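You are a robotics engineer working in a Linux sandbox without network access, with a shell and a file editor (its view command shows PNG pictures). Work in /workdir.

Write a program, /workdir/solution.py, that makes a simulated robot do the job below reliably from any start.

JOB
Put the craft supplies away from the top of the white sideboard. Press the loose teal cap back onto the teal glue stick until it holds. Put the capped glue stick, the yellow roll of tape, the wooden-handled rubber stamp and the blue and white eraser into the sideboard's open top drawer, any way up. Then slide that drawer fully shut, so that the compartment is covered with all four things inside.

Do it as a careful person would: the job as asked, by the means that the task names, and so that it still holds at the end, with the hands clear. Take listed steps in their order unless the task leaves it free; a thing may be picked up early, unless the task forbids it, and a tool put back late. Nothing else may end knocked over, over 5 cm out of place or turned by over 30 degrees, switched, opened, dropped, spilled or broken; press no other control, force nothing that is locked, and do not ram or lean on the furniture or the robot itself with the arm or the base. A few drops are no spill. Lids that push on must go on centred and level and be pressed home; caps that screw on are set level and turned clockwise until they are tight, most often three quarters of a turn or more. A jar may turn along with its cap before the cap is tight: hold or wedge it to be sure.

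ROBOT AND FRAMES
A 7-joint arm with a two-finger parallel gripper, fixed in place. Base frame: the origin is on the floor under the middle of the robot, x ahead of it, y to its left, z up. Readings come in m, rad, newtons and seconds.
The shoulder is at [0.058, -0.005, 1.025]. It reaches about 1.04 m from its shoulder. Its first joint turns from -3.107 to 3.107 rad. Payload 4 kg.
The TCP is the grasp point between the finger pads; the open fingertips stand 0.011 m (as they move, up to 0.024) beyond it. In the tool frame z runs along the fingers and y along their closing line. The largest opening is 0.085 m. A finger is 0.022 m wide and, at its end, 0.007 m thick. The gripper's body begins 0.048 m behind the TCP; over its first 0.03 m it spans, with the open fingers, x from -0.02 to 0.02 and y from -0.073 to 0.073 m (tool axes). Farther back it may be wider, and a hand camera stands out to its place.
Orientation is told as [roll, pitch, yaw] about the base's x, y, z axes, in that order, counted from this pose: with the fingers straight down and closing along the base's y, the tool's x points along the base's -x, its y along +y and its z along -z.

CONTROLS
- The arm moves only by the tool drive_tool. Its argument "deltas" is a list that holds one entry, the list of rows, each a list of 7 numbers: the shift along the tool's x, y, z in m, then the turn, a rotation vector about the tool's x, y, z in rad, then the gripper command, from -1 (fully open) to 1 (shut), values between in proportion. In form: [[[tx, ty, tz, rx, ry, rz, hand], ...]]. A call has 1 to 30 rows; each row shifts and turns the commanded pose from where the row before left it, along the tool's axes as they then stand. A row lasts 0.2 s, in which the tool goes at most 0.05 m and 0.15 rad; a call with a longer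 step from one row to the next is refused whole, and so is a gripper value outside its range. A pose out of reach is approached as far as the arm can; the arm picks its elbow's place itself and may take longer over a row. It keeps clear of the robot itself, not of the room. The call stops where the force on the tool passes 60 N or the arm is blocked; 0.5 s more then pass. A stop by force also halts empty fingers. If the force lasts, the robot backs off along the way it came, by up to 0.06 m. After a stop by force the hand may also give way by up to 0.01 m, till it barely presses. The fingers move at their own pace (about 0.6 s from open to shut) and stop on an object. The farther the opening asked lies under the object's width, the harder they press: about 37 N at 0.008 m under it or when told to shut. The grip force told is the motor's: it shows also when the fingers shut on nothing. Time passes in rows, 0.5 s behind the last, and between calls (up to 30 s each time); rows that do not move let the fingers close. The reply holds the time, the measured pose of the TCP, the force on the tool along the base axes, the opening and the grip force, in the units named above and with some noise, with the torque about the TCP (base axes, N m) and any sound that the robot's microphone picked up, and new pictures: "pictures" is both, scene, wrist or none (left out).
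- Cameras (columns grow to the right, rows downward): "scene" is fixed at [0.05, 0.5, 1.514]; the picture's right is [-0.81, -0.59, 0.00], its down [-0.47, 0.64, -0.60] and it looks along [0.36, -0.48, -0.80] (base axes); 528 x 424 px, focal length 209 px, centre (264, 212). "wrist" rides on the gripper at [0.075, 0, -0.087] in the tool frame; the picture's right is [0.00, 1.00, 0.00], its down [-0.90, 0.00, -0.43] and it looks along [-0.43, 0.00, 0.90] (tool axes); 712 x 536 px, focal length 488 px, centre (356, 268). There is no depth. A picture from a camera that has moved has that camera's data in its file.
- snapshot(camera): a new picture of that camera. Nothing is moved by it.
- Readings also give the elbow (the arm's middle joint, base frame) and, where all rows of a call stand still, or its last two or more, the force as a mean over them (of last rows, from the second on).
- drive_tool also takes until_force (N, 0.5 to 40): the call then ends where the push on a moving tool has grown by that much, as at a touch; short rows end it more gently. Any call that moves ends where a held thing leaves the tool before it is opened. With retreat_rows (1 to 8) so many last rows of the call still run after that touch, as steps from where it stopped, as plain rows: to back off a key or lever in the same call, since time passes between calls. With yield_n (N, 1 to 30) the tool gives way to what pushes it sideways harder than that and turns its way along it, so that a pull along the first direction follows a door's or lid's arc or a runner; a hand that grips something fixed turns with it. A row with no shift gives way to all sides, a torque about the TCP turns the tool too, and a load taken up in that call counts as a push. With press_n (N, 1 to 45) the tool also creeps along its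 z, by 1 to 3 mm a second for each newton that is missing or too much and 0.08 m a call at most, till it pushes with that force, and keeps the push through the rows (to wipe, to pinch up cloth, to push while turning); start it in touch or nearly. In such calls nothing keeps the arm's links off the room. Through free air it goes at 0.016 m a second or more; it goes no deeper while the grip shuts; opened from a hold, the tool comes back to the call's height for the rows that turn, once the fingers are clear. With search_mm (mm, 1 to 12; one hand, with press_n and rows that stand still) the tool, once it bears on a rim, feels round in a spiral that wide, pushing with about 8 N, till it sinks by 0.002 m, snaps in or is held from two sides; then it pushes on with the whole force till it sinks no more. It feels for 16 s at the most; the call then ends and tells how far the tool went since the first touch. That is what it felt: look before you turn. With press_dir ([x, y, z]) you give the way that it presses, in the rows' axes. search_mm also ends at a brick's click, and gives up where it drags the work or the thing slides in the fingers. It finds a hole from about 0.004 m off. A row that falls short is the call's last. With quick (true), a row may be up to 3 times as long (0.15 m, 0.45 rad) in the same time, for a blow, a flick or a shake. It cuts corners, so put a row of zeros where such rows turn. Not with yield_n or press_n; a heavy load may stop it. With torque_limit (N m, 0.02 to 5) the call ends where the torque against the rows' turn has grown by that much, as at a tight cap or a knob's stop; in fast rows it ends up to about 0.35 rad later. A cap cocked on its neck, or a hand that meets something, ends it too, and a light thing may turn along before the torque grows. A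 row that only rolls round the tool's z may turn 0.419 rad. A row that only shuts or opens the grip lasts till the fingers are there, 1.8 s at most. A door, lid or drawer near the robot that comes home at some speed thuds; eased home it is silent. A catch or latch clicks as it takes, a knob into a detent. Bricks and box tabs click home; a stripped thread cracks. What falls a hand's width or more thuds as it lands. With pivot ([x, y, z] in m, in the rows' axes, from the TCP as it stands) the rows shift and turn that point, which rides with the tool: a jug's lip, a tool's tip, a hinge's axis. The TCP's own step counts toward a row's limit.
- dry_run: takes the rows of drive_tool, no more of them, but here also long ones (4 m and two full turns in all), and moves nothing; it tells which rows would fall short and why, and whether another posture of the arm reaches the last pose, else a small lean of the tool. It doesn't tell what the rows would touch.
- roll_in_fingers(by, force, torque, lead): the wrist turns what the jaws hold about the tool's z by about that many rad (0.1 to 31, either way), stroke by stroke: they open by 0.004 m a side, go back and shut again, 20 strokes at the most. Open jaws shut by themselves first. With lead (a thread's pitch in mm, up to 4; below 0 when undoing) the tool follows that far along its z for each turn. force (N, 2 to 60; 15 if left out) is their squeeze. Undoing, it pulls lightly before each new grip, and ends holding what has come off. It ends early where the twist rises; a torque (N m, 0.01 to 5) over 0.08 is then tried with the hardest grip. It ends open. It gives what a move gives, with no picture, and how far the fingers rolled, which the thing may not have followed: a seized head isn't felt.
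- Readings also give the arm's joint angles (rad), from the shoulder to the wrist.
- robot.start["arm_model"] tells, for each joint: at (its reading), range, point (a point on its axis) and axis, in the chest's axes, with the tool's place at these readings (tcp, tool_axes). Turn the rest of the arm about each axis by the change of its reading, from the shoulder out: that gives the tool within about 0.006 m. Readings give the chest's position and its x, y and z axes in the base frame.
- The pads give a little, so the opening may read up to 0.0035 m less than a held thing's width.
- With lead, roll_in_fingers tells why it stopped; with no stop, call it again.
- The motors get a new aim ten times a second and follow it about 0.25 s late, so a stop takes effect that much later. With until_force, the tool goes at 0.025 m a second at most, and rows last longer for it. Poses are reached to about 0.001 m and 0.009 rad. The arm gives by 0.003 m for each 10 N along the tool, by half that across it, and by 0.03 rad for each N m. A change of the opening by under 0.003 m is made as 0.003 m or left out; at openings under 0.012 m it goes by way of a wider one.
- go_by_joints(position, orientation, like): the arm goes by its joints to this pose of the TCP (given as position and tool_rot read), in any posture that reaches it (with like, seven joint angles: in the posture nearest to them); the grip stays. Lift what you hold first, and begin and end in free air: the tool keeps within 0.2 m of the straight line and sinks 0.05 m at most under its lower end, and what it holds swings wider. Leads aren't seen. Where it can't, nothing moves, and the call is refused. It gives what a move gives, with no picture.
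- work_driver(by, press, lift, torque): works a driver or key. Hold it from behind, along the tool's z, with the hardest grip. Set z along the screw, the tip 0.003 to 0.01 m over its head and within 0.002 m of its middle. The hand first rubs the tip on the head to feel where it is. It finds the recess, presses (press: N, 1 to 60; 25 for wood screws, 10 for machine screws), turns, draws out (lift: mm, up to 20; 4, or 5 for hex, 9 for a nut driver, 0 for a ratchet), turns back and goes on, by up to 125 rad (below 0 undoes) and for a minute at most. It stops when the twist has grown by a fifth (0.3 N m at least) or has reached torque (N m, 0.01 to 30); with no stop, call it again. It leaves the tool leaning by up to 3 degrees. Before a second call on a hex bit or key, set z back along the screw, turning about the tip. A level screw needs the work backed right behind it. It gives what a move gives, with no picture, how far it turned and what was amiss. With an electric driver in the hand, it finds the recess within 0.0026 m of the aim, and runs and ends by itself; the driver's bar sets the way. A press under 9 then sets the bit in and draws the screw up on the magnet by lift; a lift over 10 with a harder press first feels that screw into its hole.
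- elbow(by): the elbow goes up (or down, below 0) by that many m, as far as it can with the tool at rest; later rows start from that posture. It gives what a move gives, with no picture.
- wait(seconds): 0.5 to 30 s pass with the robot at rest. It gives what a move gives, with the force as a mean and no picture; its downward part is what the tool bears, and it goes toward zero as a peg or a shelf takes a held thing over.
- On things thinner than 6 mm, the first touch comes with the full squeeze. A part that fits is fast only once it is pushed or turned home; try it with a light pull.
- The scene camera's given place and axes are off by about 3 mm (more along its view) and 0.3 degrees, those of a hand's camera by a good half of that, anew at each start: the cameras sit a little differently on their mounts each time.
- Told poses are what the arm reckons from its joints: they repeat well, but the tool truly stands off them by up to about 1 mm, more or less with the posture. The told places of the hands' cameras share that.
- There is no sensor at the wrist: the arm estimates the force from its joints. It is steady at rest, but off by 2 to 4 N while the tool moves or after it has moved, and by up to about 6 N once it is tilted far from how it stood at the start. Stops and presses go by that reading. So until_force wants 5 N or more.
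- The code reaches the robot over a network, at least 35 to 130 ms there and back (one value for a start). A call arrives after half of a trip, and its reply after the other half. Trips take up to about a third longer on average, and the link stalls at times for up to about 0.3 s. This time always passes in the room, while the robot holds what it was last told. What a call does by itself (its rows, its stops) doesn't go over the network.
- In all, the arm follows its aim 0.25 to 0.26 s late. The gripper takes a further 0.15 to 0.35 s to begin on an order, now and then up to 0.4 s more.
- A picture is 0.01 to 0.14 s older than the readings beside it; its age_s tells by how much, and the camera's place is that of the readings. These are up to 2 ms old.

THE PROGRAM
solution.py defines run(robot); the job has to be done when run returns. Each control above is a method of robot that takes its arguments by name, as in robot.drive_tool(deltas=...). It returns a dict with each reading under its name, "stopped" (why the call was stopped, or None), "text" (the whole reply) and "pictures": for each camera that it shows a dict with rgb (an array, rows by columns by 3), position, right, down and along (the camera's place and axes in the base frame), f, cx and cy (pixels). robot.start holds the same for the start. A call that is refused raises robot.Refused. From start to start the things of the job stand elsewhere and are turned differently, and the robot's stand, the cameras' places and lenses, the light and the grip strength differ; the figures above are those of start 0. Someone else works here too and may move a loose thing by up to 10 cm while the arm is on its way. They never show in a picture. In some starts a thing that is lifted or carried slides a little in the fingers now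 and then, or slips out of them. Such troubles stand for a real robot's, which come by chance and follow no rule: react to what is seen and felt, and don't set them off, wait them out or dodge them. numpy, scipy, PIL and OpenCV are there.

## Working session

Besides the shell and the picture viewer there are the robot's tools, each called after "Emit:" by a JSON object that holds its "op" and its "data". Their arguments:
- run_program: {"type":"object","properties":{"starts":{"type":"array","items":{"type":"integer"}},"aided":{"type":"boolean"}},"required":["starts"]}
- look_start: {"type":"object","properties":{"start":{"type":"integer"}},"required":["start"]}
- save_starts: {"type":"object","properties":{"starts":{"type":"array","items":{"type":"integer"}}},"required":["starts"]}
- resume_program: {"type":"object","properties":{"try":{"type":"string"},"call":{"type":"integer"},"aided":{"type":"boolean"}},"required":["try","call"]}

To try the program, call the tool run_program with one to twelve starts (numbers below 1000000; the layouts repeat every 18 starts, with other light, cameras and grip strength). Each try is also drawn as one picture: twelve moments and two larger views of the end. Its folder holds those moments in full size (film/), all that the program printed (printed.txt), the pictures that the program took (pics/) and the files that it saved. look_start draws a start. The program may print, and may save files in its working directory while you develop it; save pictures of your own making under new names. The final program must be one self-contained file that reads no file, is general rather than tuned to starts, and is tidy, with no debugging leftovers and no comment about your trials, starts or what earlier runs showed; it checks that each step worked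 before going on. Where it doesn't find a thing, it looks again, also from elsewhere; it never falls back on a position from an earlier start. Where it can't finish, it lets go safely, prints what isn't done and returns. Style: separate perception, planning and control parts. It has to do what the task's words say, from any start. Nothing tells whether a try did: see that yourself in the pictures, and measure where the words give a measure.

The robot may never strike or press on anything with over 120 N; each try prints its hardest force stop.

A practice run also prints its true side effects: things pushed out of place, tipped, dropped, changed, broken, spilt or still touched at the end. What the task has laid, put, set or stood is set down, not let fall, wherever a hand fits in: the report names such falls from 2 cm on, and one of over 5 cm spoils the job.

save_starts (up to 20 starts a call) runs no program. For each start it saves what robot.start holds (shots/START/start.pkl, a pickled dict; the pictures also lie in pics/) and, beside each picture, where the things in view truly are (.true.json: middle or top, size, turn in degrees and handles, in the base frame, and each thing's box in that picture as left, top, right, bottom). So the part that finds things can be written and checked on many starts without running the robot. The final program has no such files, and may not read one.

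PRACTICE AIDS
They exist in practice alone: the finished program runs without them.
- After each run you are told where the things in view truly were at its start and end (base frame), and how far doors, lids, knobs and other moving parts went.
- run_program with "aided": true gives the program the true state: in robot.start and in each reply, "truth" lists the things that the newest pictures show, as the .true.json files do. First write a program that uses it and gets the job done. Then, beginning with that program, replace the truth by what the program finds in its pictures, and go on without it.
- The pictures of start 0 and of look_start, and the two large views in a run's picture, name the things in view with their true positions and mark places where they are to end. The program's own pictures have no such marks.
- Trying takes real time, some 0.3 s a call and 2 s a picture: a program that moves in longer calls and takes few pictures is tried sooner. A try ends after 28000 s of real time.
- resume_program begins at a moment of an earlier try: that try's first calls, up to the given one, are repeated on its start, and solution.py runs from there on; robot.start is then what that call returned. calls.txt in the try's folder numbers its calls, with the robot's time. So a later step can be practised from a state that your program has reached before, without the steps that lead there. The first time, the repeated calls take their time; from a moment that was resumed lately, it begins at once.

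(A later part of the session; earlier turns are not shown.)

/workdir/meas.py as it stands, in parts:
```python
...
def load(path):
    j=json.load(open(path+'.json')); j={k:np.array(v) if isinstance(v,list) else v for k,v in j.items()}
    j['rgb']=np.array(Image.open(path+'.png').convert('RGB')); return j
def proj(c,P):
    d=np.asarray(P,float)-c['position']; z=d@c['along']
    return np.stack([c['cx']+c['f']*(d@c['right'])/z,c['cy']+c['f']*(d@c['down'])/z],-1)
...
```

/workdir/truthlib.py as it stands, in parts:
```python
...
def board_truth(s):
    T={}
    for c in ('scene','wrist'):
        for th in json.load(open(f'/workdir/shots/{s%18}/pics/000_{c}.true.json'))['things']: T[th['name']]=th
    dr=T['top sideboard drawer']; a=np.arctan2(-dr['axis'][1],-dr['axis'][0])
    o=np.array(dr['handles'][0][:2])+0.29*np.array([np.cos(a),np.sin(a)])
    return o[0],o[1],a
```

```bash
cd /workdir && ls && cat src/a_head.py && cat collect.py && cat t_coarse.py && cat truthlib.py && cat meas.py && cat sheet.py
```

```text
__pycache__
collect.py
dump.py
dump2.py
explib.py
meas.py
pics
runs
sheet.py
short.sh
shots
solution.py
src
start0
t_coarse.py
truthlib.py
v
"""Cap the glue stick, put the craft supplies into the open drawer and slide it shut.

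The file has five parts: geometry and models, perception, planning, control, and the job.
Lengths are in metres and angles in radians, in the robot's base frame unless noted.
"""
import itertools
from dataclasses import dataclass, field

import cv2
import numpy as np
from scipy.optimize import least_squares, minimize
from scipy.spatial.transform import Rotation

# ======================================================================================
# Geometry and models
# ======================================================================================

UP = np.array([0.0, 0.0, 1.0])
FINGERS_DOWN = np.diag([1.0, -1.0, -1.0])


class Trouble(Exception):
    """A step could not be done."""


def turn(axis, angle):
    """Rotation matrix about axis 0, 1 or 2."""
    i, j = (axis + 1) % 3, (axis + 2) % 3
    matrix = np.eye(3)
    matrix[i, i] = matrix[j, j] = np.cos(angle)
    matrix[j, i], matrix[i, j] = np.sin(angle), -np.sin(angle)
    return matrix


def wrap(angle):
    return (angle + np.pi) % (2 * np.pi) - np.pi


def ramp(value, zero, one):
    return np.clip((value - zero) / (one - zero), 0.0, 1.0)


def attitude(yaw, pitch, roll=0.0):
    """Tool axes. Yaw is the side that the camera is on; pitch leans the fingers that way."""
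    return turn(2, yaw) @ turn(1, -pitch) @ turn(0, roll) @ FINGERS_DOWN


def attitude_angles(axes):
    yaw, pitch, roll = Rotation.from_matrix(axes @ FINGERS_DOWN).as_euler("ZYX")
    return np.array([yaw, -pitch, roll])


@dataclass
class Pose:
    """A frame: its origin p, and its axes as the columns of R."""
    p: np.ndarray
    R: np.ndarray

    def outer(self, points):
        return np.asarray(points) @ self.R.T + self.p

    def inner(self, points):
        return (np.asarray(points) - self.p) @ self.R

    def shifted(self, by):
        return Pose(self.p + by, self.R)

    def __matmul__(self, other):
        return Pose(self.outer(other.p), self.R @ other.R)

    def inverse(self):
        return Pose(-self.p @ self.R, self.R.T)


def corners(low, high):
    return np.array(list(itertools.product(*zip(low, high))), float)


def ring(radius, z, count=28):
    angle = np.arange(count) * 2 * np.pi / count
    return np.c_[radius * np.cos(angle), radius * np.sin(angle), np.full(count, z)]


def lathe(*profile):
    """Points of a round convex body, from (radius, height) pairs."""
    return np.vstack([ring(radius, z) for radius, z in profile])
import sys, pickle
exec(open('/workdir/src/a_head.py').read())
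SH=np.array([0.058,-0.005,1.025])
def pose_of(r): return Pose(np.array(r['position']),Rotation.from_euler('xyz',r['tool_rot']).as_matrix()@np.diag([-1.,1,-1]))
def az(p): return np.arctan2(p[1]-SH[1],p[0]-SH[0])
class Arm:
    def __init__(s,robot): s.robot=robot; s.r=robot.start; s.aim=pose_of(s.r); s.hand=-1.; s.log=[('start',s.r)]
    def send(s,poses,tag=None,pics='wrist'):
        rows=[]
        for q in poses:
            d=s.aim.inverse()@q; rows.append([*map(float,d.p),*map(float,Rotation.from_matrix(d.R).as_rotvec()),s.hand]); s.aim=q
        if tag: rows+=[[0.]*6+[s.hand]]*2
        for i in range(0,len(rows),30):
            s.r=s.robot.drive_tool(deltas=[rows[i:i+30]],pictures=pics if tag and i+30>=len(rows) else 'none')
        e=np.linalg.norm(pose_of(s.r).p-s.aim.p)
        print(tag,s.r['stopped'],round(e,4),s.r['joint angles'],s.r['elbow'])
        if e>0.004: s.aim=pose_of(s.r)
        if tag: s.log.append((tag,s.r))
    def go(s,q,tag=None,pics='wrist'):
        a0=attitude_angles(s.aim.R);a1=attitude_angles(q.R)
        a0[0]=az(s.aim.p)+wrap(a0[0]-az(s.aim.p));a1[0]=az(q.p)+wrap(a1[0]-az(q.p))
        n=int(max(1,np.ceil(np.linalg.norm(q.p-s.aim.p)/.04),np.ceil(np.abs(a1-a0).sum()/.13))); p0=s.aim.p
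        s.send([Pose(p0+(q.p-p0)*t,attitude(*(a0+(a1-a0)*t))) for t in np.arange(1,n+1)/n],tag,pics)
def run(robot):
    a=Arm(robot); T={t['name']:t for t in robot.start['truth']}
    w=robot.start['pictures']['wrist']; cam=a.aim.inverse()@Pose(np.array(w['position']),np.array([w['right'],w['down'],w['along']]).T)
    dr=T['top sideboard drawer']; h=np.arctan2(-dr['axis'][1],-dr['axis'][0]); R=turn(2,h)
    B=Pose(np.array([*dr['handles'][0][:2],0])+R@[.29,0,0],R)
    q7=robot.start['joint angles'][6]
    for k in range(2):
        p=a.aim; n=12
        a.send([Pose(p.p,turn(2,-q7/2*t)@p.R) for t in np.arange(1,n+1)/n],'spin','both' if k else 'wrist')
    def look(target,yaw,pitch,d):
        R=attitude(yaw,pitch); eye=target-R@cam.R[:,2]*d; return Pose(eye-R@cam.p,R)
    def see():
        for t in a.r['truth']: T[t['name']]=t
    a.go(look(B.outer([-.12,0,.75]),h+0.5*wrap(az(B.outer([-.12,0,0]))-h),0.55,0.5),'drawer'); see()
    for v in (0.15,-0.08,-0.31):
        t=B.outer([.09,v,.8]); a.go(look(t,h+0.5*wrap(az(t)-h),0.7,0.42),'top'); see()
    for n in ('glue stick cap','glue stick','washi tape roll','rubber stamp','eraser'):
        if n not in T: print('missing',n); continue
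        c=np.array(T[n]['centre']); r=np.hypot(*(c-SH)[:2]); pitch=0.35 if r<0.76 else 0.6 if r<0.82 else 0.8
        a.go(Pose(np.array([*c[:2],0.93]),attitude(az(c),pitch)),n); see()
    pickle.dump(a.log,open('log.pkl','wb'))
import pickle, time, sys, numpy as np, cv2
from scipy.optimize import minimize
from truthlib import board_truth
class View:
    def __init__(s,p):
        s.rgb=np.asarray(p['rgb'],np.float32); s.origin=np.array(p['position'],float)
        s.axes=np.array([p['right'],p['down'],p['along']],float); s.f=p['f']; s.centre=np.array([p['cx'],p['cy']])-.5
        L=np.log(cv2.GaussianBlur(s.rgb,(0,0),0.8)+6)
        ch=np.dstack([L[...,0]-L[...,1],L[...,2]-L[...,1]]); s.light=s.rgb.mean(2)
        c=ch[::4,::4].reshape(-1,2); l=s.light[::4,::4].ravel()
        ok=np.linalg.norm(c,axis=1)<0.3; ok&=l>=np.percentile(l[ok],75)
        s.white=np.median(c[ok],0); s.level=np.median(l[ok]); s.ch=ch-s.white
    def rays(s,px): return np.c_[(px-s.centre)/s.f,np.ones(len(px))]@s.axes
def hit(o,d,lo,hi):
    t0=(lo-o)/d; t1=(hi-o)/d
    return np.maximum(np.minimum(t0,t1).max(-1),0)<np.maximum(t0,t1).min(-1)
def samples(views,step):
    O=[];D=[];W=[]
    for v in views:
        k=int(round(step*v.rgb.shape[1]/528))
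        warm=v.ch[...,0]-v.ch[...,1]
        wood=np.clip((warm-0.15)/0.2,0,1); white=(1-wood)*np.clip(v.light/v.level*6-1.2,0,1)
        m=cv2.blur(np.dstack([wood,white]),(k,k))[k//2::k,k//2::k]
        g=np.stack(np.meshgrid(np.arange(k//2,v.rgb.shape[1],k),np.arange(k//2,v.rgb.shape[0],k)),-1).reshape(-1,2)
        d=v.rays(g); ok=d[:,2]<-0.05
        D.append(d[ok]);O.append(np.tile(v.origin,(ok.sum(),1)));W.append(m.reshape(-1,2)[ok])
    return np.vstack(O).astype(np.float32),np.vstack(D).astype(np.float32),np.vstack(W)
def scorer(views,step):
    O,D,W=samples(views,step)
    on_furn=0.5*W[:,1]-1.5*W[:,0]; on_floor=W[:,0]-0.8*W[:,1]
    def score(a,u,v,op):
        c,s=np.cos(a),np.sin(a); R=np.array([[c,-s,0],[s,c,0],[0,0,1]],np.float32)
        o=O@R+np.array([u,v,0],np.float32); d=D@R+np.float32(1e-9)
        body=hit(o,d,np.float32([0.015,-.745,0]),np.float32([.45,.745,.8]))
        dr=hit(o,d,np.float32([0.012-op,-.235,.55]),np.float32([.1,.235,.77]))
        g=o-d*(o[:,2]/d[:,2])[:,None]; t=o-d*((o[:,2]-.8)/d[:,2])[:,None]
        top=(t[:,0]>0.06)&(np.abs(t[:,1])<.745)
        floor=(g[:,0]<.45)&(g[:,0]>-1.3)&(np.abs(g[:,1])<.9)
        return float(np.where(body|dr,np.where(top&body,0.5*W[:,1]-.3*W[:,0],on_furn),np.where(floor,on_floor,0)).sum())/len(O)
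    return score
def coarse(views):
    f=scorer(views,16)
    G=[(a,u,v,0.24) for a in np.radians(np.arange(-120,121,10)) for u in(-.5,-.6,-.7,-.8) for v in np.arange(-.6,.61,.1)]
    S=np.array([f(*g) for g in G]); f=scorer(views,8); out=[]
    for i in np.argsort(-S)[:5]:
        x=np.array(G[i]); r=minimize(lambda x:-f(*x),x,method='Nelder-Mead',options=dict(initial_simplex=np.vstack([x,x+np.diag([.08,.05,.06,.05])]),xatol=.003,fatol=1e-3,maxfev=150))
        out.append((r.fun,r.x))
    out.sort(key=lambda o:o[0]); return out
if __name__=='__main__':
  for s in map(int,sys.argv[1:]):
    d=pickle.load(open(f'shots/{s}/start.pkl','rb')); V=[View(p) for p in d['pictures'].values()]
    x,y,a=board_truth(s); u=-(x*np.cos(a)+y*np.sin(a)); v=-(-x*np.sin(a)+y*np.cos(a))
    t=time.time(); o=coarse(V)
    print(s,f'{time.time()-t:.1f}s',[ (round(-f,3),((q-[a,u,v,.28])*[57.3,1e3,1e3,1e3]).round(0).tolist()) for f,q in o[:2]], V[0].white.round(2),V[1].white.round(2))
import json, numpy as np
def board_truth(s):
    T={}
    for c in ('scene','wrist'):
        for th in json.load(open(f'/workdir/shots/{s%18}/pics/000_{c}.true.json'))['things']: T[th['name']]=th
    dr=T['top sideboard drawer']; a=np.arctan2(-dr['axis'][1],-dr['axis'][0])
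    o=np.array(dr['handles'][0][:2])+0.29*np.array([np.cos(a),np.sin(a)])
    return o[0],o[1],a
import json, numpy as np, cv2
from PIL import Image
def load(path):
    j=json.load(open(path+'.json')); j={k:np.array(v) if isinstance(v,list) else v for k,v in j.items()}
    j['rgb']=np.array(Image.open(path+'.png').convert('RGB')); return j
def proj(c,P):
    d=np.asarray(P,float)-c['position']; z=d@c['along']
    return np.stack([c['cx']+c['f']*(d@c['right'])/z,c['cy']+c['f']*(d@c['down'])/z],-1)
def ray(c,u,v): return c['along']+(u-c['cx'])/c['f']*c['right']+(v-c['cy'])/c['f']*c['down']
def onz(c,u,v,z):
    r=ray(c,u,v); return c['position']+r*(z-c['position'][2])/r[2]
def crop(c,box,k,lines=(),gain=1.0,pts=()):
    x0,y0,x1,y1=box
    im=cv2.resize(np.clip(c['rgb'][y0:y1,x0:x1]*gain,0,255).astype(np.uint8),None,fx=k,fy=k,interpolation=cv2.INTER_CUBIC)
    for L in lines:
        q=(proj(c,L)-[x0,y0])*k
        cv2.polylines(im,[np.round(q*16).astype(np.int32)],False,(255,0,0),1,cv2.LINE_AA,4)
    return im
def circ(p,r,z): 
    a=np.linspace(0,2*np.pi,60); return np.stack([p[0]+r*np.cos(a),p[1]+r*np.sin(a),z+0*a],1)
def box(lo,hi,R=np.eye(3),p=np.zeros(3)):
    L=[]
    for ax in range(3):
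        o=[i for i in range(3) if i!=ax]
        for a in (lo,hi):
            for b in (lo,hi):
                s=np.zeros((2,3)); s[0,ax]=lo[ax]; s[1,ax]=hi[ax]; s[:,o[0]]=a[o[0]]; s[:,o[1]]=b[o[1]]; L.append(s@R.T+p)
    return L
def hcat(ims,out):
    H=max(i.shape[0] for i in ims)
    Image.fromarray(np.hstack([np.pad(i,((0,H-i.shape[0]),(0,4),(0,0))) for i in ims])).save(out)
import sys
from PIL import Image, ImageDraw
def sheet(files,out,cols=2,scale=1.0):
    ims=[Image.open(f).convert('RGB') for f in files]
    ims=[i.resize((int(i.width*scale),int(i.height*scale)),Image.LANCZOS) for i in ims]
    W=max(i.width for i in ims);H=max(i.height for i in ims)
    c=Image.new('RGB',(W*cols,H*((len(ims)+cols-1)//cols)))
    for k,i in enumerate(ims):
        ImageDraw.Draw(i).text((3,3),'/'.join(files[k].split('/')[-3:]),fill=(255,255,0))
        c.paste(i,((k%cols)*W,(k//cols)*H))
    c.save(out)
if __name__=='__main__': sheet(sys.argv[4:],sys.argv[1],int(sys.argv[2]),float(sys.argv[3]))
```

```bash
cd /workdir && cat > logsheet.py <<'E'
import sys,pickle,numpy as np
from PIL import Image, ImageDraw
def tile(ims,out,cols,scale,names=None):
    ims=[Image.fromarray(np.asarray(i,np.uint8)) for i in ims]
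    ims=[i.resize((int(i.width*scale),int(i.height*scale)),Image.LANCZOS) for i in ims]
    W=max(i.width for i in ims);H=max(i.height for i in ims)
    c=Image.new('RGB',(W*cols,H*((len(ims)+cols-1)//cols)))
    for k,i in enumerate(ims):
        if names: ImageDraw.Draw(i).text((3,3),str(names[k]),fill=(255,0,0))
        c.paste(i,((k%cols)*W,(k//cols)*H))
    c.save(out)
if __name__=='__main__':
    L=pickle.load(open(sys.argv[1],'rb'))
    tile([r['pictures']['wrist']['rgb'] for t,r in L],sys.argv[2],4,0.62,[t for t,r in L])
E
python logsheet.py runs/008_start0/log.pkl v/a.png; python logsheet.py runs/008_start7/log.pkl v/b.png; python - <<'E'
import pickle
L=pickle.load(open('/workdir/runs/008_start0/log.pkl','rb'))
print(L[-1][1].keys()); print(L[-1][1]['truth']); print(L[-1][1]['text']); print({k:v for k,v in L[-1][1]['pictures']['wrist'].items() if k!='rgb'})
print(L[0][1].keys()); print(L[0][1]['arm_model'])
E
```

```text
dict_keys(['stopped', 'text', 'time', 'position', 'tool_rot', 'wrist_force', 'mean force', 'torque', 'grip_width', 'grasp_force', 'joint angles', 'elbow', "joints allow a turn about the tool's z of", 'chest position', 'chest axes', 'truth', 'pictures'])
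[{'name': 'glue stick', 'centre': [0.823, 0.212, 0.842], 'size': [0.025, 0.025, 0.084], 'yaw': 88.0, 'tilt': 0, 'foot_top_z': [0.8, 0.883]}, {'name': 'washi tape roll', 'centre': [0.767, 0.284, 0.807], 'size': [0.042, 0.04, 0.015], 'yaw': -105.0, 'tilt': 0, 'foot_top_z': [0.8, 0.815]}, {'name': 'top sideboard drawer inside', 'top': [0.58, 0.27, 0.576], 'size': [0.404, 0.359], 'yaw': -90.0}, {'name': 'rubber stamp', 'centre': [0.798, 0.094, 0.839], 'size': [0.062, 0.032, 0.078], 'yaw': 67.0, 'tilt': 0, 'foot_top_z': [0.8, 0.878], 'handles': [[0.798, 0.094, 0.861]]}, {'name': 'eraser', 'centre': [0.921, -0.029, 0.806], 'size': [0.062, 0.022, 0.012], 'yaw': 137.0, 'tilt': 0, 'foot_top_z': [0.8, 0.812]}, {'name': 'top sideboard drawer', 'centre': [0.518, 0.27, 0.628], 'handles': [[0.346, 0.27, 0.66]], 'moves': 'slides', 'axis': [-1.0, 0.0, 0.0], 'now': 0.28, 'shut_open': [0.0, 0.348]}, {'name': 'art brush', 'centre': [0.972, 0.101, 0.924], 'size': [0.225, 0.009, 0.01], 'yaw': 94.0, 'tilt': 95, 'foot_top_z': [0.813, 1.036]}, {'name': 'tall glass', 'centre': [0.986, 0.086, 0.875], 'size': [0.064, 0.062, 0.15], 'yaw': 0.0, 'tilt': 0, 'foot_top_z': [0.8, 0.95]}, {'name': 'Advent journal cover', 'centre': [0.938, -0.131, 0.819], 'handles': [[0.938, -0.184, 0.819]], 'moves': 'turns', 'axis': [-1.0, 0.0, 0.0], 'pivot': [0.938, -0.076, 0.819], 'now': -0.0, 'shut_open': [0.0, 175.0]}, {'name': 'Advent journal', 'centre': [0.938, -0.129, 0.81], 'size': [0.111, 0.15, 0.02], 'yaw': -90.0, 'tilt': 0, 'foot_top_z': [0.8, 0.82]}, {'name': 'desk lamp plug', 'centre': [1.088, -0.11, 0.93], 'size': [0.036, 0.04, 0.043], 'yaw': -90.0, 'tilt': 90, 'foot_top_z': [0.91, 0.95]}, {'name': 'sponge', 'centre': [0.728, -0.11, 0.816], 'corners': [[0.75, -0.061, 0.803], [0.691, -0.071, 0.803], [0.706, -0.159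, 0.817], [0.765, -0.149, 0.803]], 'top_z': 0.832}, {'name': 'desk lamp cord', 'centre': [1.042, -0.21, 0.817], 'corners': [[1.076, -0.106, 0.823], [1.051, -0.37, 0.81], [1.051, -0.37, 0.81], [1.078, -0.105, 0.837]], 'top_z': 0.9}, {'name': 'glue stick cap', 'centre': [0.73, 0.207, 0.812], 'size': [0.026, 0.026, 0.024], 'yaw': 0.0, 'tilt': 0, 'foot_top_z': [0.8, 0.824]}, {'name': 'measuring jug', 'centre': [0.968, 0.287, 0.872], 'size': [0.173, 0.12, 0.145], 'yaw': -60.0, 'tilt': 0, 'foot_top_z': [0.8, 0.945], 'handles': [[1.009, 0.218, 0.88]]}, {'name': 'desk lamp', 'centre': [0.864, -0.37, 1.028], 'size': [0.17, 0.374, 0.456], 'yaw': -90.0, 'tilt': 0, 'foot_top_z': [0.8, 1.256]}]
time: 27.6
position: [0.9204, -0.0279, 0.9305]
tool_rot: [0.0, 0.799, 3.119]
wrist_force: [-1.6, -0.2, -0.5]
mean force: [-1.61, -0.78, -0.89]
torque: [-0.01, -0.22, -0.18]
grip_width: 0.0853
grasp_force: 0.2
joint angles: [-0.183, 1.004, -0.368, 0.97, 0.604, 0.44, -0.363]
elbow: [0.4069, -0.0701, 1.253]
joints allow a turn about the tool's z of: [3.665, -3.665]
chest position: [-0.0, -0.0001, 1.0248]
chest axes: [[1.0, 0.0, 0.0], [0.0, 1.0, 0.0], [0.0, 0.0, 1.0]]
{'position': array([ 0.9107, -0.0284,  1.0457]), 'right': array([-2.320e-02, -9.997e-01,  3.000e-04]), 'down': array([-0.9374,  0.0216, -0.3477]), 'along': array([ 0.3476, -0.0084, -0.9376]), 'f': 487.6, 'cx': 356.0, 'cy': 268.0, 'age_s': 0.053}
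dict_keys(['stopped', 'text', 'time', 'position', 'tool_rot', 'wrist_force', 'torque', 'grip_width', 'grasp_force', 'joint angles', 'elbow', 'chest position', 'chest axes', 'truth', 'pictures', 'arm_model'])
{'at': [-0.32306, 0.45466, 0.47473, 1.2048, -0.20176, 1.52681, -2.37853], 'range': [[-3.05433, 3.05433], [-2.19911, 2.19911], [-3.05433, 3.05433], [0.03491, 2.53073], [-3.05433, 3.05433], [-2.04204, 2.04204], [-3.05433, 3.05433]], 'point': [[0.06, 0.0, -0.1284], [0.0583, -0.0051, 0.0], [0.1439, -0.0405, 0.189], [0.2358, -0.0653, 0.3767], [0.3904, -0.2048, 0.3664], [0.4669, -0.278, 0.3619], [0.467, -0.278, 0.1944]], 'axis': [[0.0, 0.0, 1.0], [0.3174, 0.9483, 0.0], [-0.4165, 0.1394, -0.8984], [0.6717, 0.7131, -0.2008], [-0.7211, 0.6915, 0.0432], [0.6921, 0.7218, -0.0006], [-0.0001, 0.0009, 1.0]], 'slides': [False, False, False, False, False, False, False], 'tcp': [0.467, -0.2781, 0.0524], 'tool_axes': [[-1.0, 0.0013, -0.0001], [0.0013, 1.0, -0.0009], [0.0001, -0.0009, -1.0]]}
```

View /workdir/v/a.png

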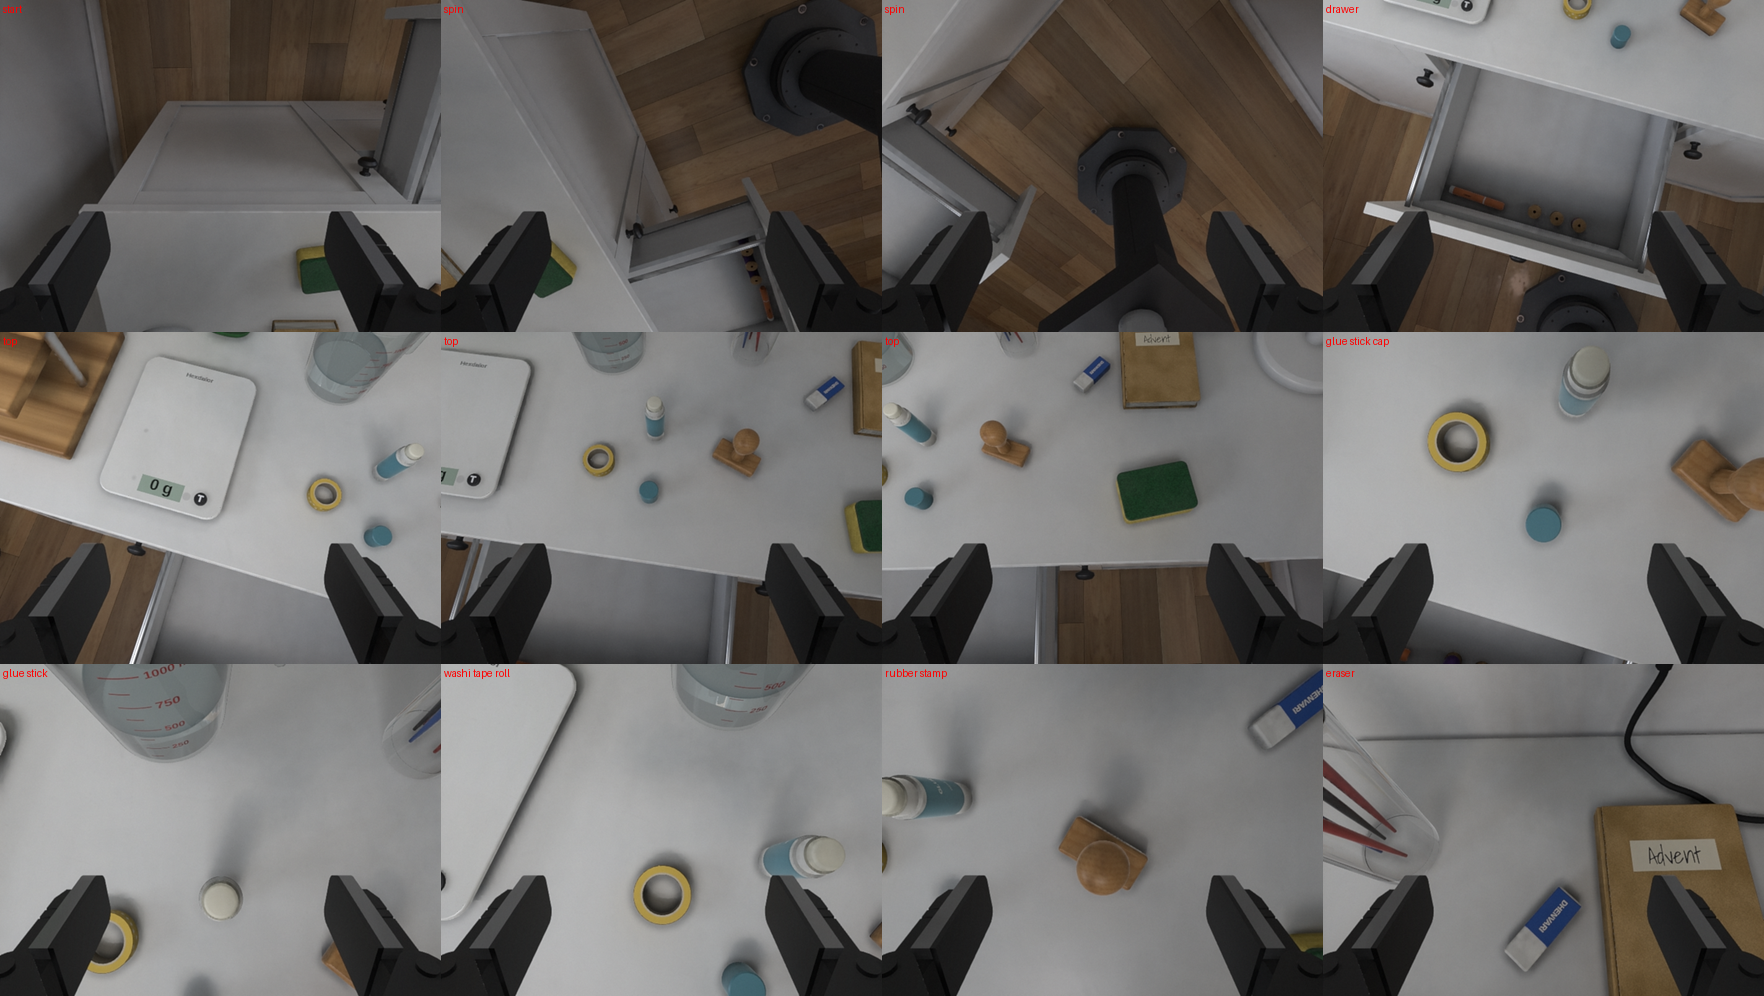

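View /workdir/v/b.png

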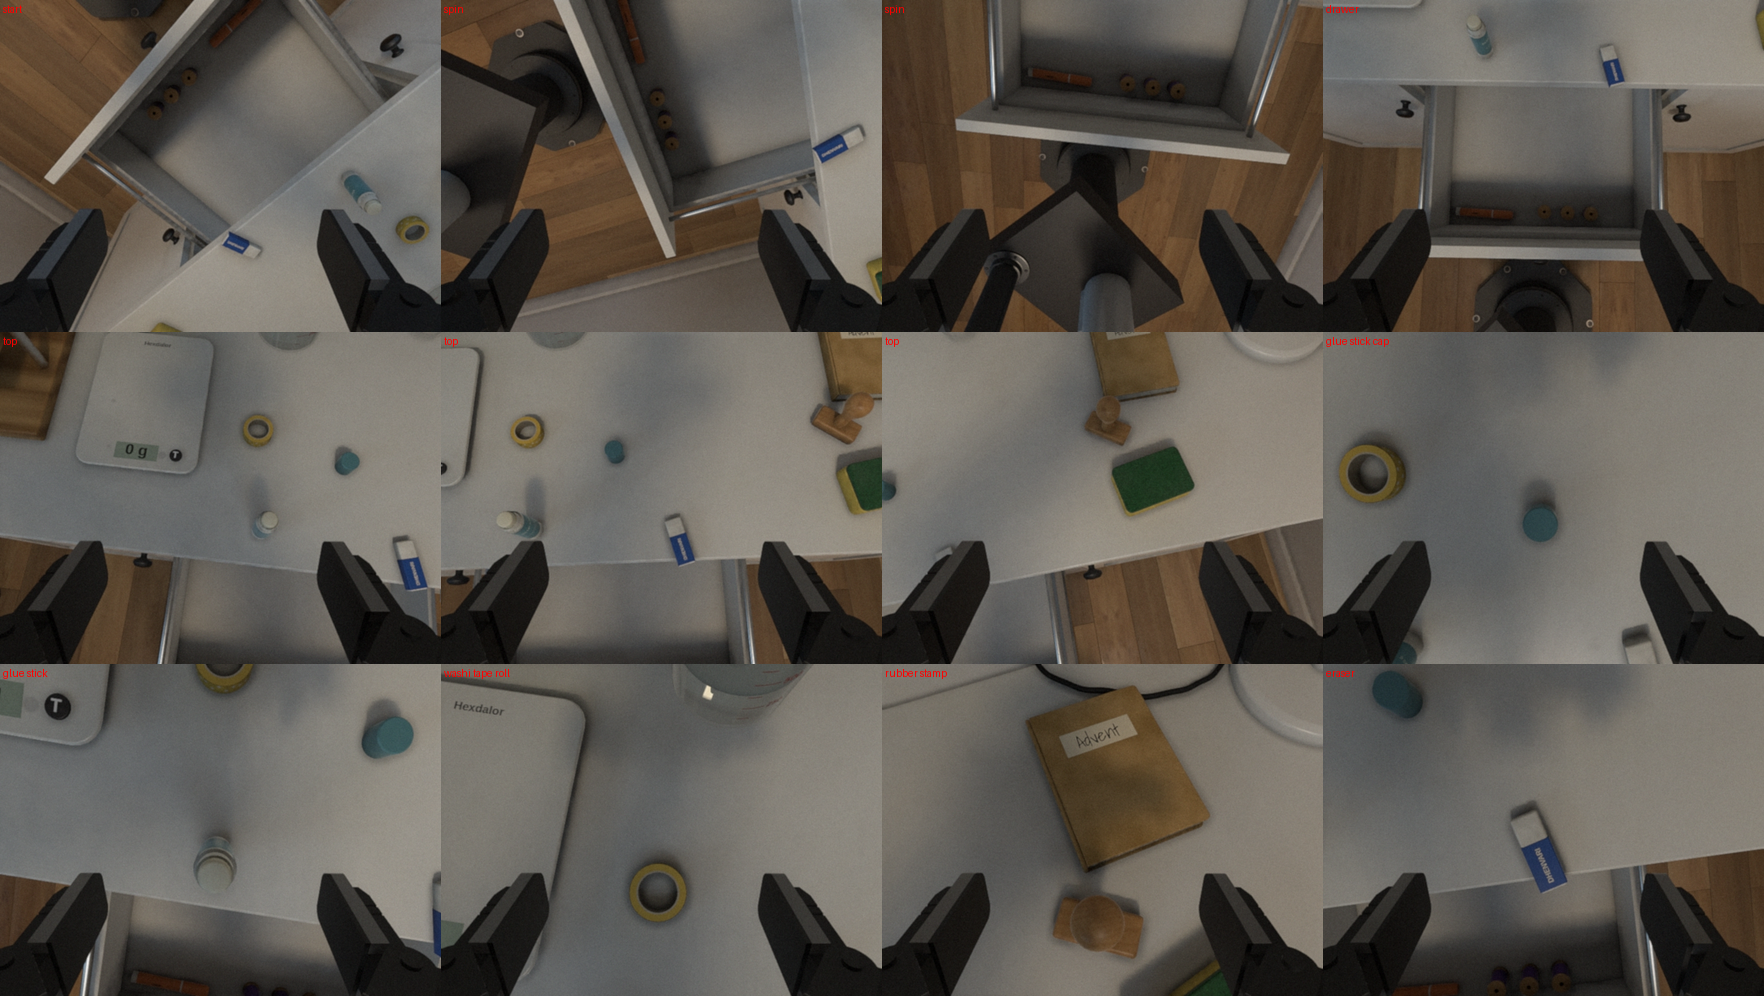

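```bash
cd /workdir && python - <<'E'
import pickle,numpy as np,json
from truthlib import board_truth
np.set_printoptions(suppress=True,linewidth=200)
for s in range(18):
    d=pickle.load(open(f'shots/{s}/start.pkl','rb')); x,y,a=board_truth(s)
    R=np.array([[np.cos(a),-np.sin(a)],[np.sin(a),np.cos(a)]]); S=lambda p:((np.array(p[:2])-[x,y])@R).round(2)
    p=np.array(d['position']); sh=np.array([.058,-.005])
    print(s,'hd',round(np.degrees(a)),'tcp',p.round(2),'r',np.hypot(*(p[:2]-sh)).round(2),'az',round(np.degrees(np.arctan2(p[1],p[0]-.058))),'S',S(p),'sh',S(sh),'cam',np.round(d['pictures']['scene']['position'],2),'yaw',round(d['tool_rot'][2],2),'q',np.round(d['joint angles'],1))
print()
for s in range(18):
    T={}
    for c in ('scene','wrist'):
        for th in json.load(open(f'/workdir/shots/{s%18}/pics/000_{c}.true.json'))['things']: T[th['name']]=th
    x,y,a=board_truth(s); R=np.array([[np.cos(a),-np.sin(a)],[np.sin(a),np.cos(a)]]); S=lambda p:((np.array(p[:2])-[x,y])@R).round(2)
    print(s,' '.join(f"{n[:4]}{S(T[k]['centre'])}" if k in T else n[:4]+'-' for n,k in [('cap','glue stick cap'),('stk','glue stick'),('tape','washi tape roll'),('stmp','rubber stamp'),('ers','eraser')]))
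E
```

```text
0 hd 0 tcp [ 0.47 -0.28  1.08] r 0.49 az -34 S [-0.17 -0.55] sh [-0.58 -0.28] cam [0.05 0.5  1.51] yaw -0.0 q [-0.3  0.5  0.5  1.2 -0.2  1.5 -2.4]
1 hd 45 tcp [0.13 0.35 1.11] r 0.36 az 78 S [-0.29 -0.11] sh [-0.6  -0.31] cam [ 0.22 -0.5   1.35] yaw 0.0 q [ 1.4  0.1 -0.   1.5  0.   1.5  1.8]
2 hd 0 tcp [0.42 0.1  1.13] r 0.37 az 16 S [-0.22 -0.17] sh [-0.58 -0.28] cam [0.05 0.65 1.51] yaw -0.0 q [-0.6  0.4 -1.4  1.4  0.4  1.6  2.5]
3 hd 0 tcp [0.2  0.39 1.11] r 0.42 az 70 S [-0.38 -0.03] sh [-0.53 -0.42] cam [0.05 0.65 1.35] yaw 0.0 q [ 1.2  0.2  0.   1.4 -0.   1.5  1.9]
4 hd -45 tcp [ 0.43 -0.33  1.08] r 0.5 az -41 S [-0.05 -0.25] sh [-0.54 -0.28] cam [0.05 0.65 1.51] yaw 0.0 q [-0.5  0.5  0.5  1.2 -0.2  1.6 -2.3]
5 hd 45 tcp [0.28 0.25 1.13] r 0.34 az 48 S [-0.21 -0.25] sh [-0.55 -0.26] cam [ 0.05 -0.5   1.35] yaw -0.0 q [ 0.8  0.  -0.   1.5  0.   1.6  2.3]
6 hd 45 tcp [-0.03  0.37  1.12] r 0.39 az 104 S [-0.35  0.07] sh [-0.55 -0.26] cam [ 0.05 -0.5   1.35] yaw 0.0 q [ 1.5  0.2 -0.4  1.4  0.1  1.6  1.3]
7 hd 45 tcp [0.31 0.34 1.1 ] r 0.43 az 53 S [-0.18  0.05] sh [-0.6  -0.01] cam [ 0.22 -0.5   1.35] yaw 0.0 q [ 1.   0.3  0.1  1.4 -0.   1.5  2.3]
8 hd 0 tcp [ 0.43 -0.16  1.12] r 0.4 az -23 S [-0.2  -0.23] sh [-0.58 -0.08] cam [0.05 0.5  1.35] yaw 0.0 q [ 0.   0.2  0.5  1.4 -0.1  1.6 -2.6]
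9 hd 0 tcp [ 0.43 -0.07  1.08] r 0.37 az -11 S [-0.21 -0.24] sh [-0.58 -0.18] cam [ 0.22 -0.65  1.35] yaw 0.0 q [ 0.5  0.2  0.9  1.6 -0.1  1.4 -2.8]
10 hd 90 tcp [0.27 0.26 1.16] r 0.34 az 50 S [-0.38 -0.14] sh [-0.64  0.07] cam [ 0.4  -0.5   1.51] yaw 0.0 q [ 0.9  0.1 -0.   1.5  0.   1.6  2.3]
11 hd 0 tcp [0.43 0.17 1.13] r 0.41 az 24 S [-0.21  0.35] sh [-0.58  0.18] cam [ 0.05 -0.65  1.51] yaw 0.0 q [-0.1  0.3 -0.8  1.3  0.2  1.6  2.5]
12 hd -45 tcp [ 0.44 -0.14  1.12] r 0.4 az -20 S [-0.23  0.39] sh [-0.59  0.22] cam [0.22 0.5  1.35] yaw 0.0 q [ 0.1  0.2  0.6  1.4 -0.1  1.5 -2.7]
13 hd 45 tcp [ 0.43 -0.01  1.16] r 0.37 az -1 S [-0.34 -0.18] sh [-0.6   0.09] cam [ 0.22 -0.65  1.35] yaw -0.0 q [ 2.1 -0.5  1.4  1.4  0.5  1.8  2.6]
14 hd 0 tcp [0.28 0.36 1.07] r 0.43 az 59 S [-0.36  0.09] sh [-0.58 -0.28] cam [0.4  0.65 1.35] yaw 0.0 q [ 1.   0.3 -0.   1.5  0.   1.4  2.1]
15 hd -90 tcp [-0.07 -0.37  1.13] r 0.39 az -109 S [-0.22 -0.39] sh [-0.58 -0.26] cam [0.4  0.5  1.35] yaw -0.0 q [-1.6  0.2  0.5  1.4 -0.1  1.6 -1.1]
16 hd 0 tcp [0.49 0.15 1.12] r 0.46 az 19 S [-0.15  0.08] sh [-0.58 -0.08] cam [ 0.05 -0.5   1.35] yaw 0.0 q [-0.1  0.4 -0.7  1.2  0.3  1.6  2.6]
17 hd -90 tcp [ 0.34 -0.3   1.1 ] r 0.41 az -47 S [-0.33  0.07] sh [-0.63 -0.21] cam [0.4  0.5  1.35] yaw 0.0 q [-0.8  0.2  0.   1.4 -0.   1.5 -2.3]

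0 cap- stk[ 0.19 -0.06] tape[0.13 0.01] stmp[ 0.16 -0.18] ers[ 0.29 -0.3 ]
1 cap- stk[ 0.06 -0.07] tape[ 0.16 -0.09] stmp[ 0.13 -0.18] ers[ 0.26 -0.22]
2 cap[ 0.09 -0.11] stk[ 0.05 -0.03] tape[ 0.26 -0.23] stmp[ 0.17 -0.42] ers[ 0.09 -0.18]
3 cap- stk[ 0.04 -0.07] tape[ 0.18 -0.04] stmp[ 0.11 -0.26] ers[ 0.31 -0.21]
4 cap[ 0.14 -0.02] stk[0.06 0.13] tape[ 0.06 -0.01] stmp[ 0.08 -0.16] ers[ 0.22 -0.27]
5 cap- stk[ 0.13 -0.05] tape[ 0.15 -0.1 ] stmp[ 0.08 -0.22] ers-
6 cap- stk[ 0.13 -0.07] tape- stmp[ 0.17 -0.28] ers[ 0.11 -0.5 ]
7 cap- stk[0.05 0.09] tape[0.19 0.11] stmp[ 0.18 -0.34] ers[ 0.03 -0.1 ]
8 cap- stk[0.07 0.02] tape[0.2  0.04] stmp[ 0.27 -0.14] ers[ 0.11 -0.17]
9 cap[ 0.05 -0.02] stk[0.07 0.03] tape[0.13 0.03] stmp[ 0.16 -0.13] ers[ 0.24 -0.26]
10 cap- stk[0.19 0.06] tape[0.03 0.06] stmp[ 0.12 -0.15] ers[ 0.04 -0.11]
11 cap- stk[0.19 0.19] tape[0.1  0.11] stmp[ 0.03 -0.18] ers[ 0.09 -0.03]
12 cap- stk[ 0.01 -0.1 ] tape[0.03 0.18] stmp[0.15 0.07] ers[ 0.12 -0.28]
13 cap- stk[ 0.1  -0.01] tape[ 0.09 -0.22] stmp[ 0.14 -0.12] ers[ 0.17 -0.25]
14 cap- stk[ 0.06 -0.1 ] tape[ 0.06 -0.03] stmp[ 0.19 -0.15] ers[ 0.14 -0.28]
15 cap- stk[ 0.1  -0.05] tape[0.02 0.01] stmp[ 0.16 -0.17] ers[ 0.26 -0.29]
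16 cap[ 0.15 -0.02] stk[0.17 0.05] tape[0.15 0.13] stmp[ 0.04 -0.05] ers[ 0.17 -0.15]
17 cap- stk[ 0.06 -0.07] tape[0.14 0.01] stmp[ 0.04 -0.17] ers-
```

```bash
cd /workdir && ls runs runs/005_start2 runs/005_start2/pics | head -70; python - <<'E'
import pickle,numpy as np,cv2
from meas import *
from logsheet import tile
ims=[]
for s in (0,1,3,4,5,7,8,9):
    L=pickle.load(open(f'runs/008_start{s}/log.pkl','rb'))
    for tag in ('glue stick','glue stick cap','washi tape roll'):
        r=[r for t,r in L if t==tag][0]; c=r['pictures']['wrist']
        T={t['name']:t for t in r['truth']}
        if 'glue stick' not in T: continue
        q=proj(c,np.array(T['glue stick']['centre'])+[0,0,.012]).astype(int)
        if not(90<q[0]<622 and 90<q[1]<446): continue
        im=c['rgb'][q[1]-90:q[1]+90,q[0]-90:q[0]+90]; ims.append(np.clip(im*(235/np.percentile(im,99)),0,255))
tile(ims,'v/a.png',6,1.6)
E
```

```text
runs:
002_start1
003_start2
004_start2
005_start2
006_start2
007_start2
008_start0
008_start1
008_start3
008_start4
008_start5
008_start6
008_start7
008_start8
008_start9

runs/005_start2:
calls.txt
film
film.png
log.pkl
pics
printed.txt
solution.py

runs/005_start2/pics:
000_scene.json
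000_scene.png
000_wrist.json
000_wrist.png
024_wrist.json
024_wrist.png
026_wrist.json
026_wrist.png
029_wrist.json
029_wrist.png
030_wrist.json
030_wrist.png
031_wrist.json
031_wrist.png
034_scene.json
034_scene.png
034_wrist.json
034_wrist.png
037_wrist.json
037_wrist.png
041_wrist.json
041_wrist.png
044_wrist.json
044_wrist.png
048_wrist.json
048_wrist.png
051_wrist.json
051_wrist.png
054_scene.json
054_scene.png
054_wrist.json
054_wrist.png
```

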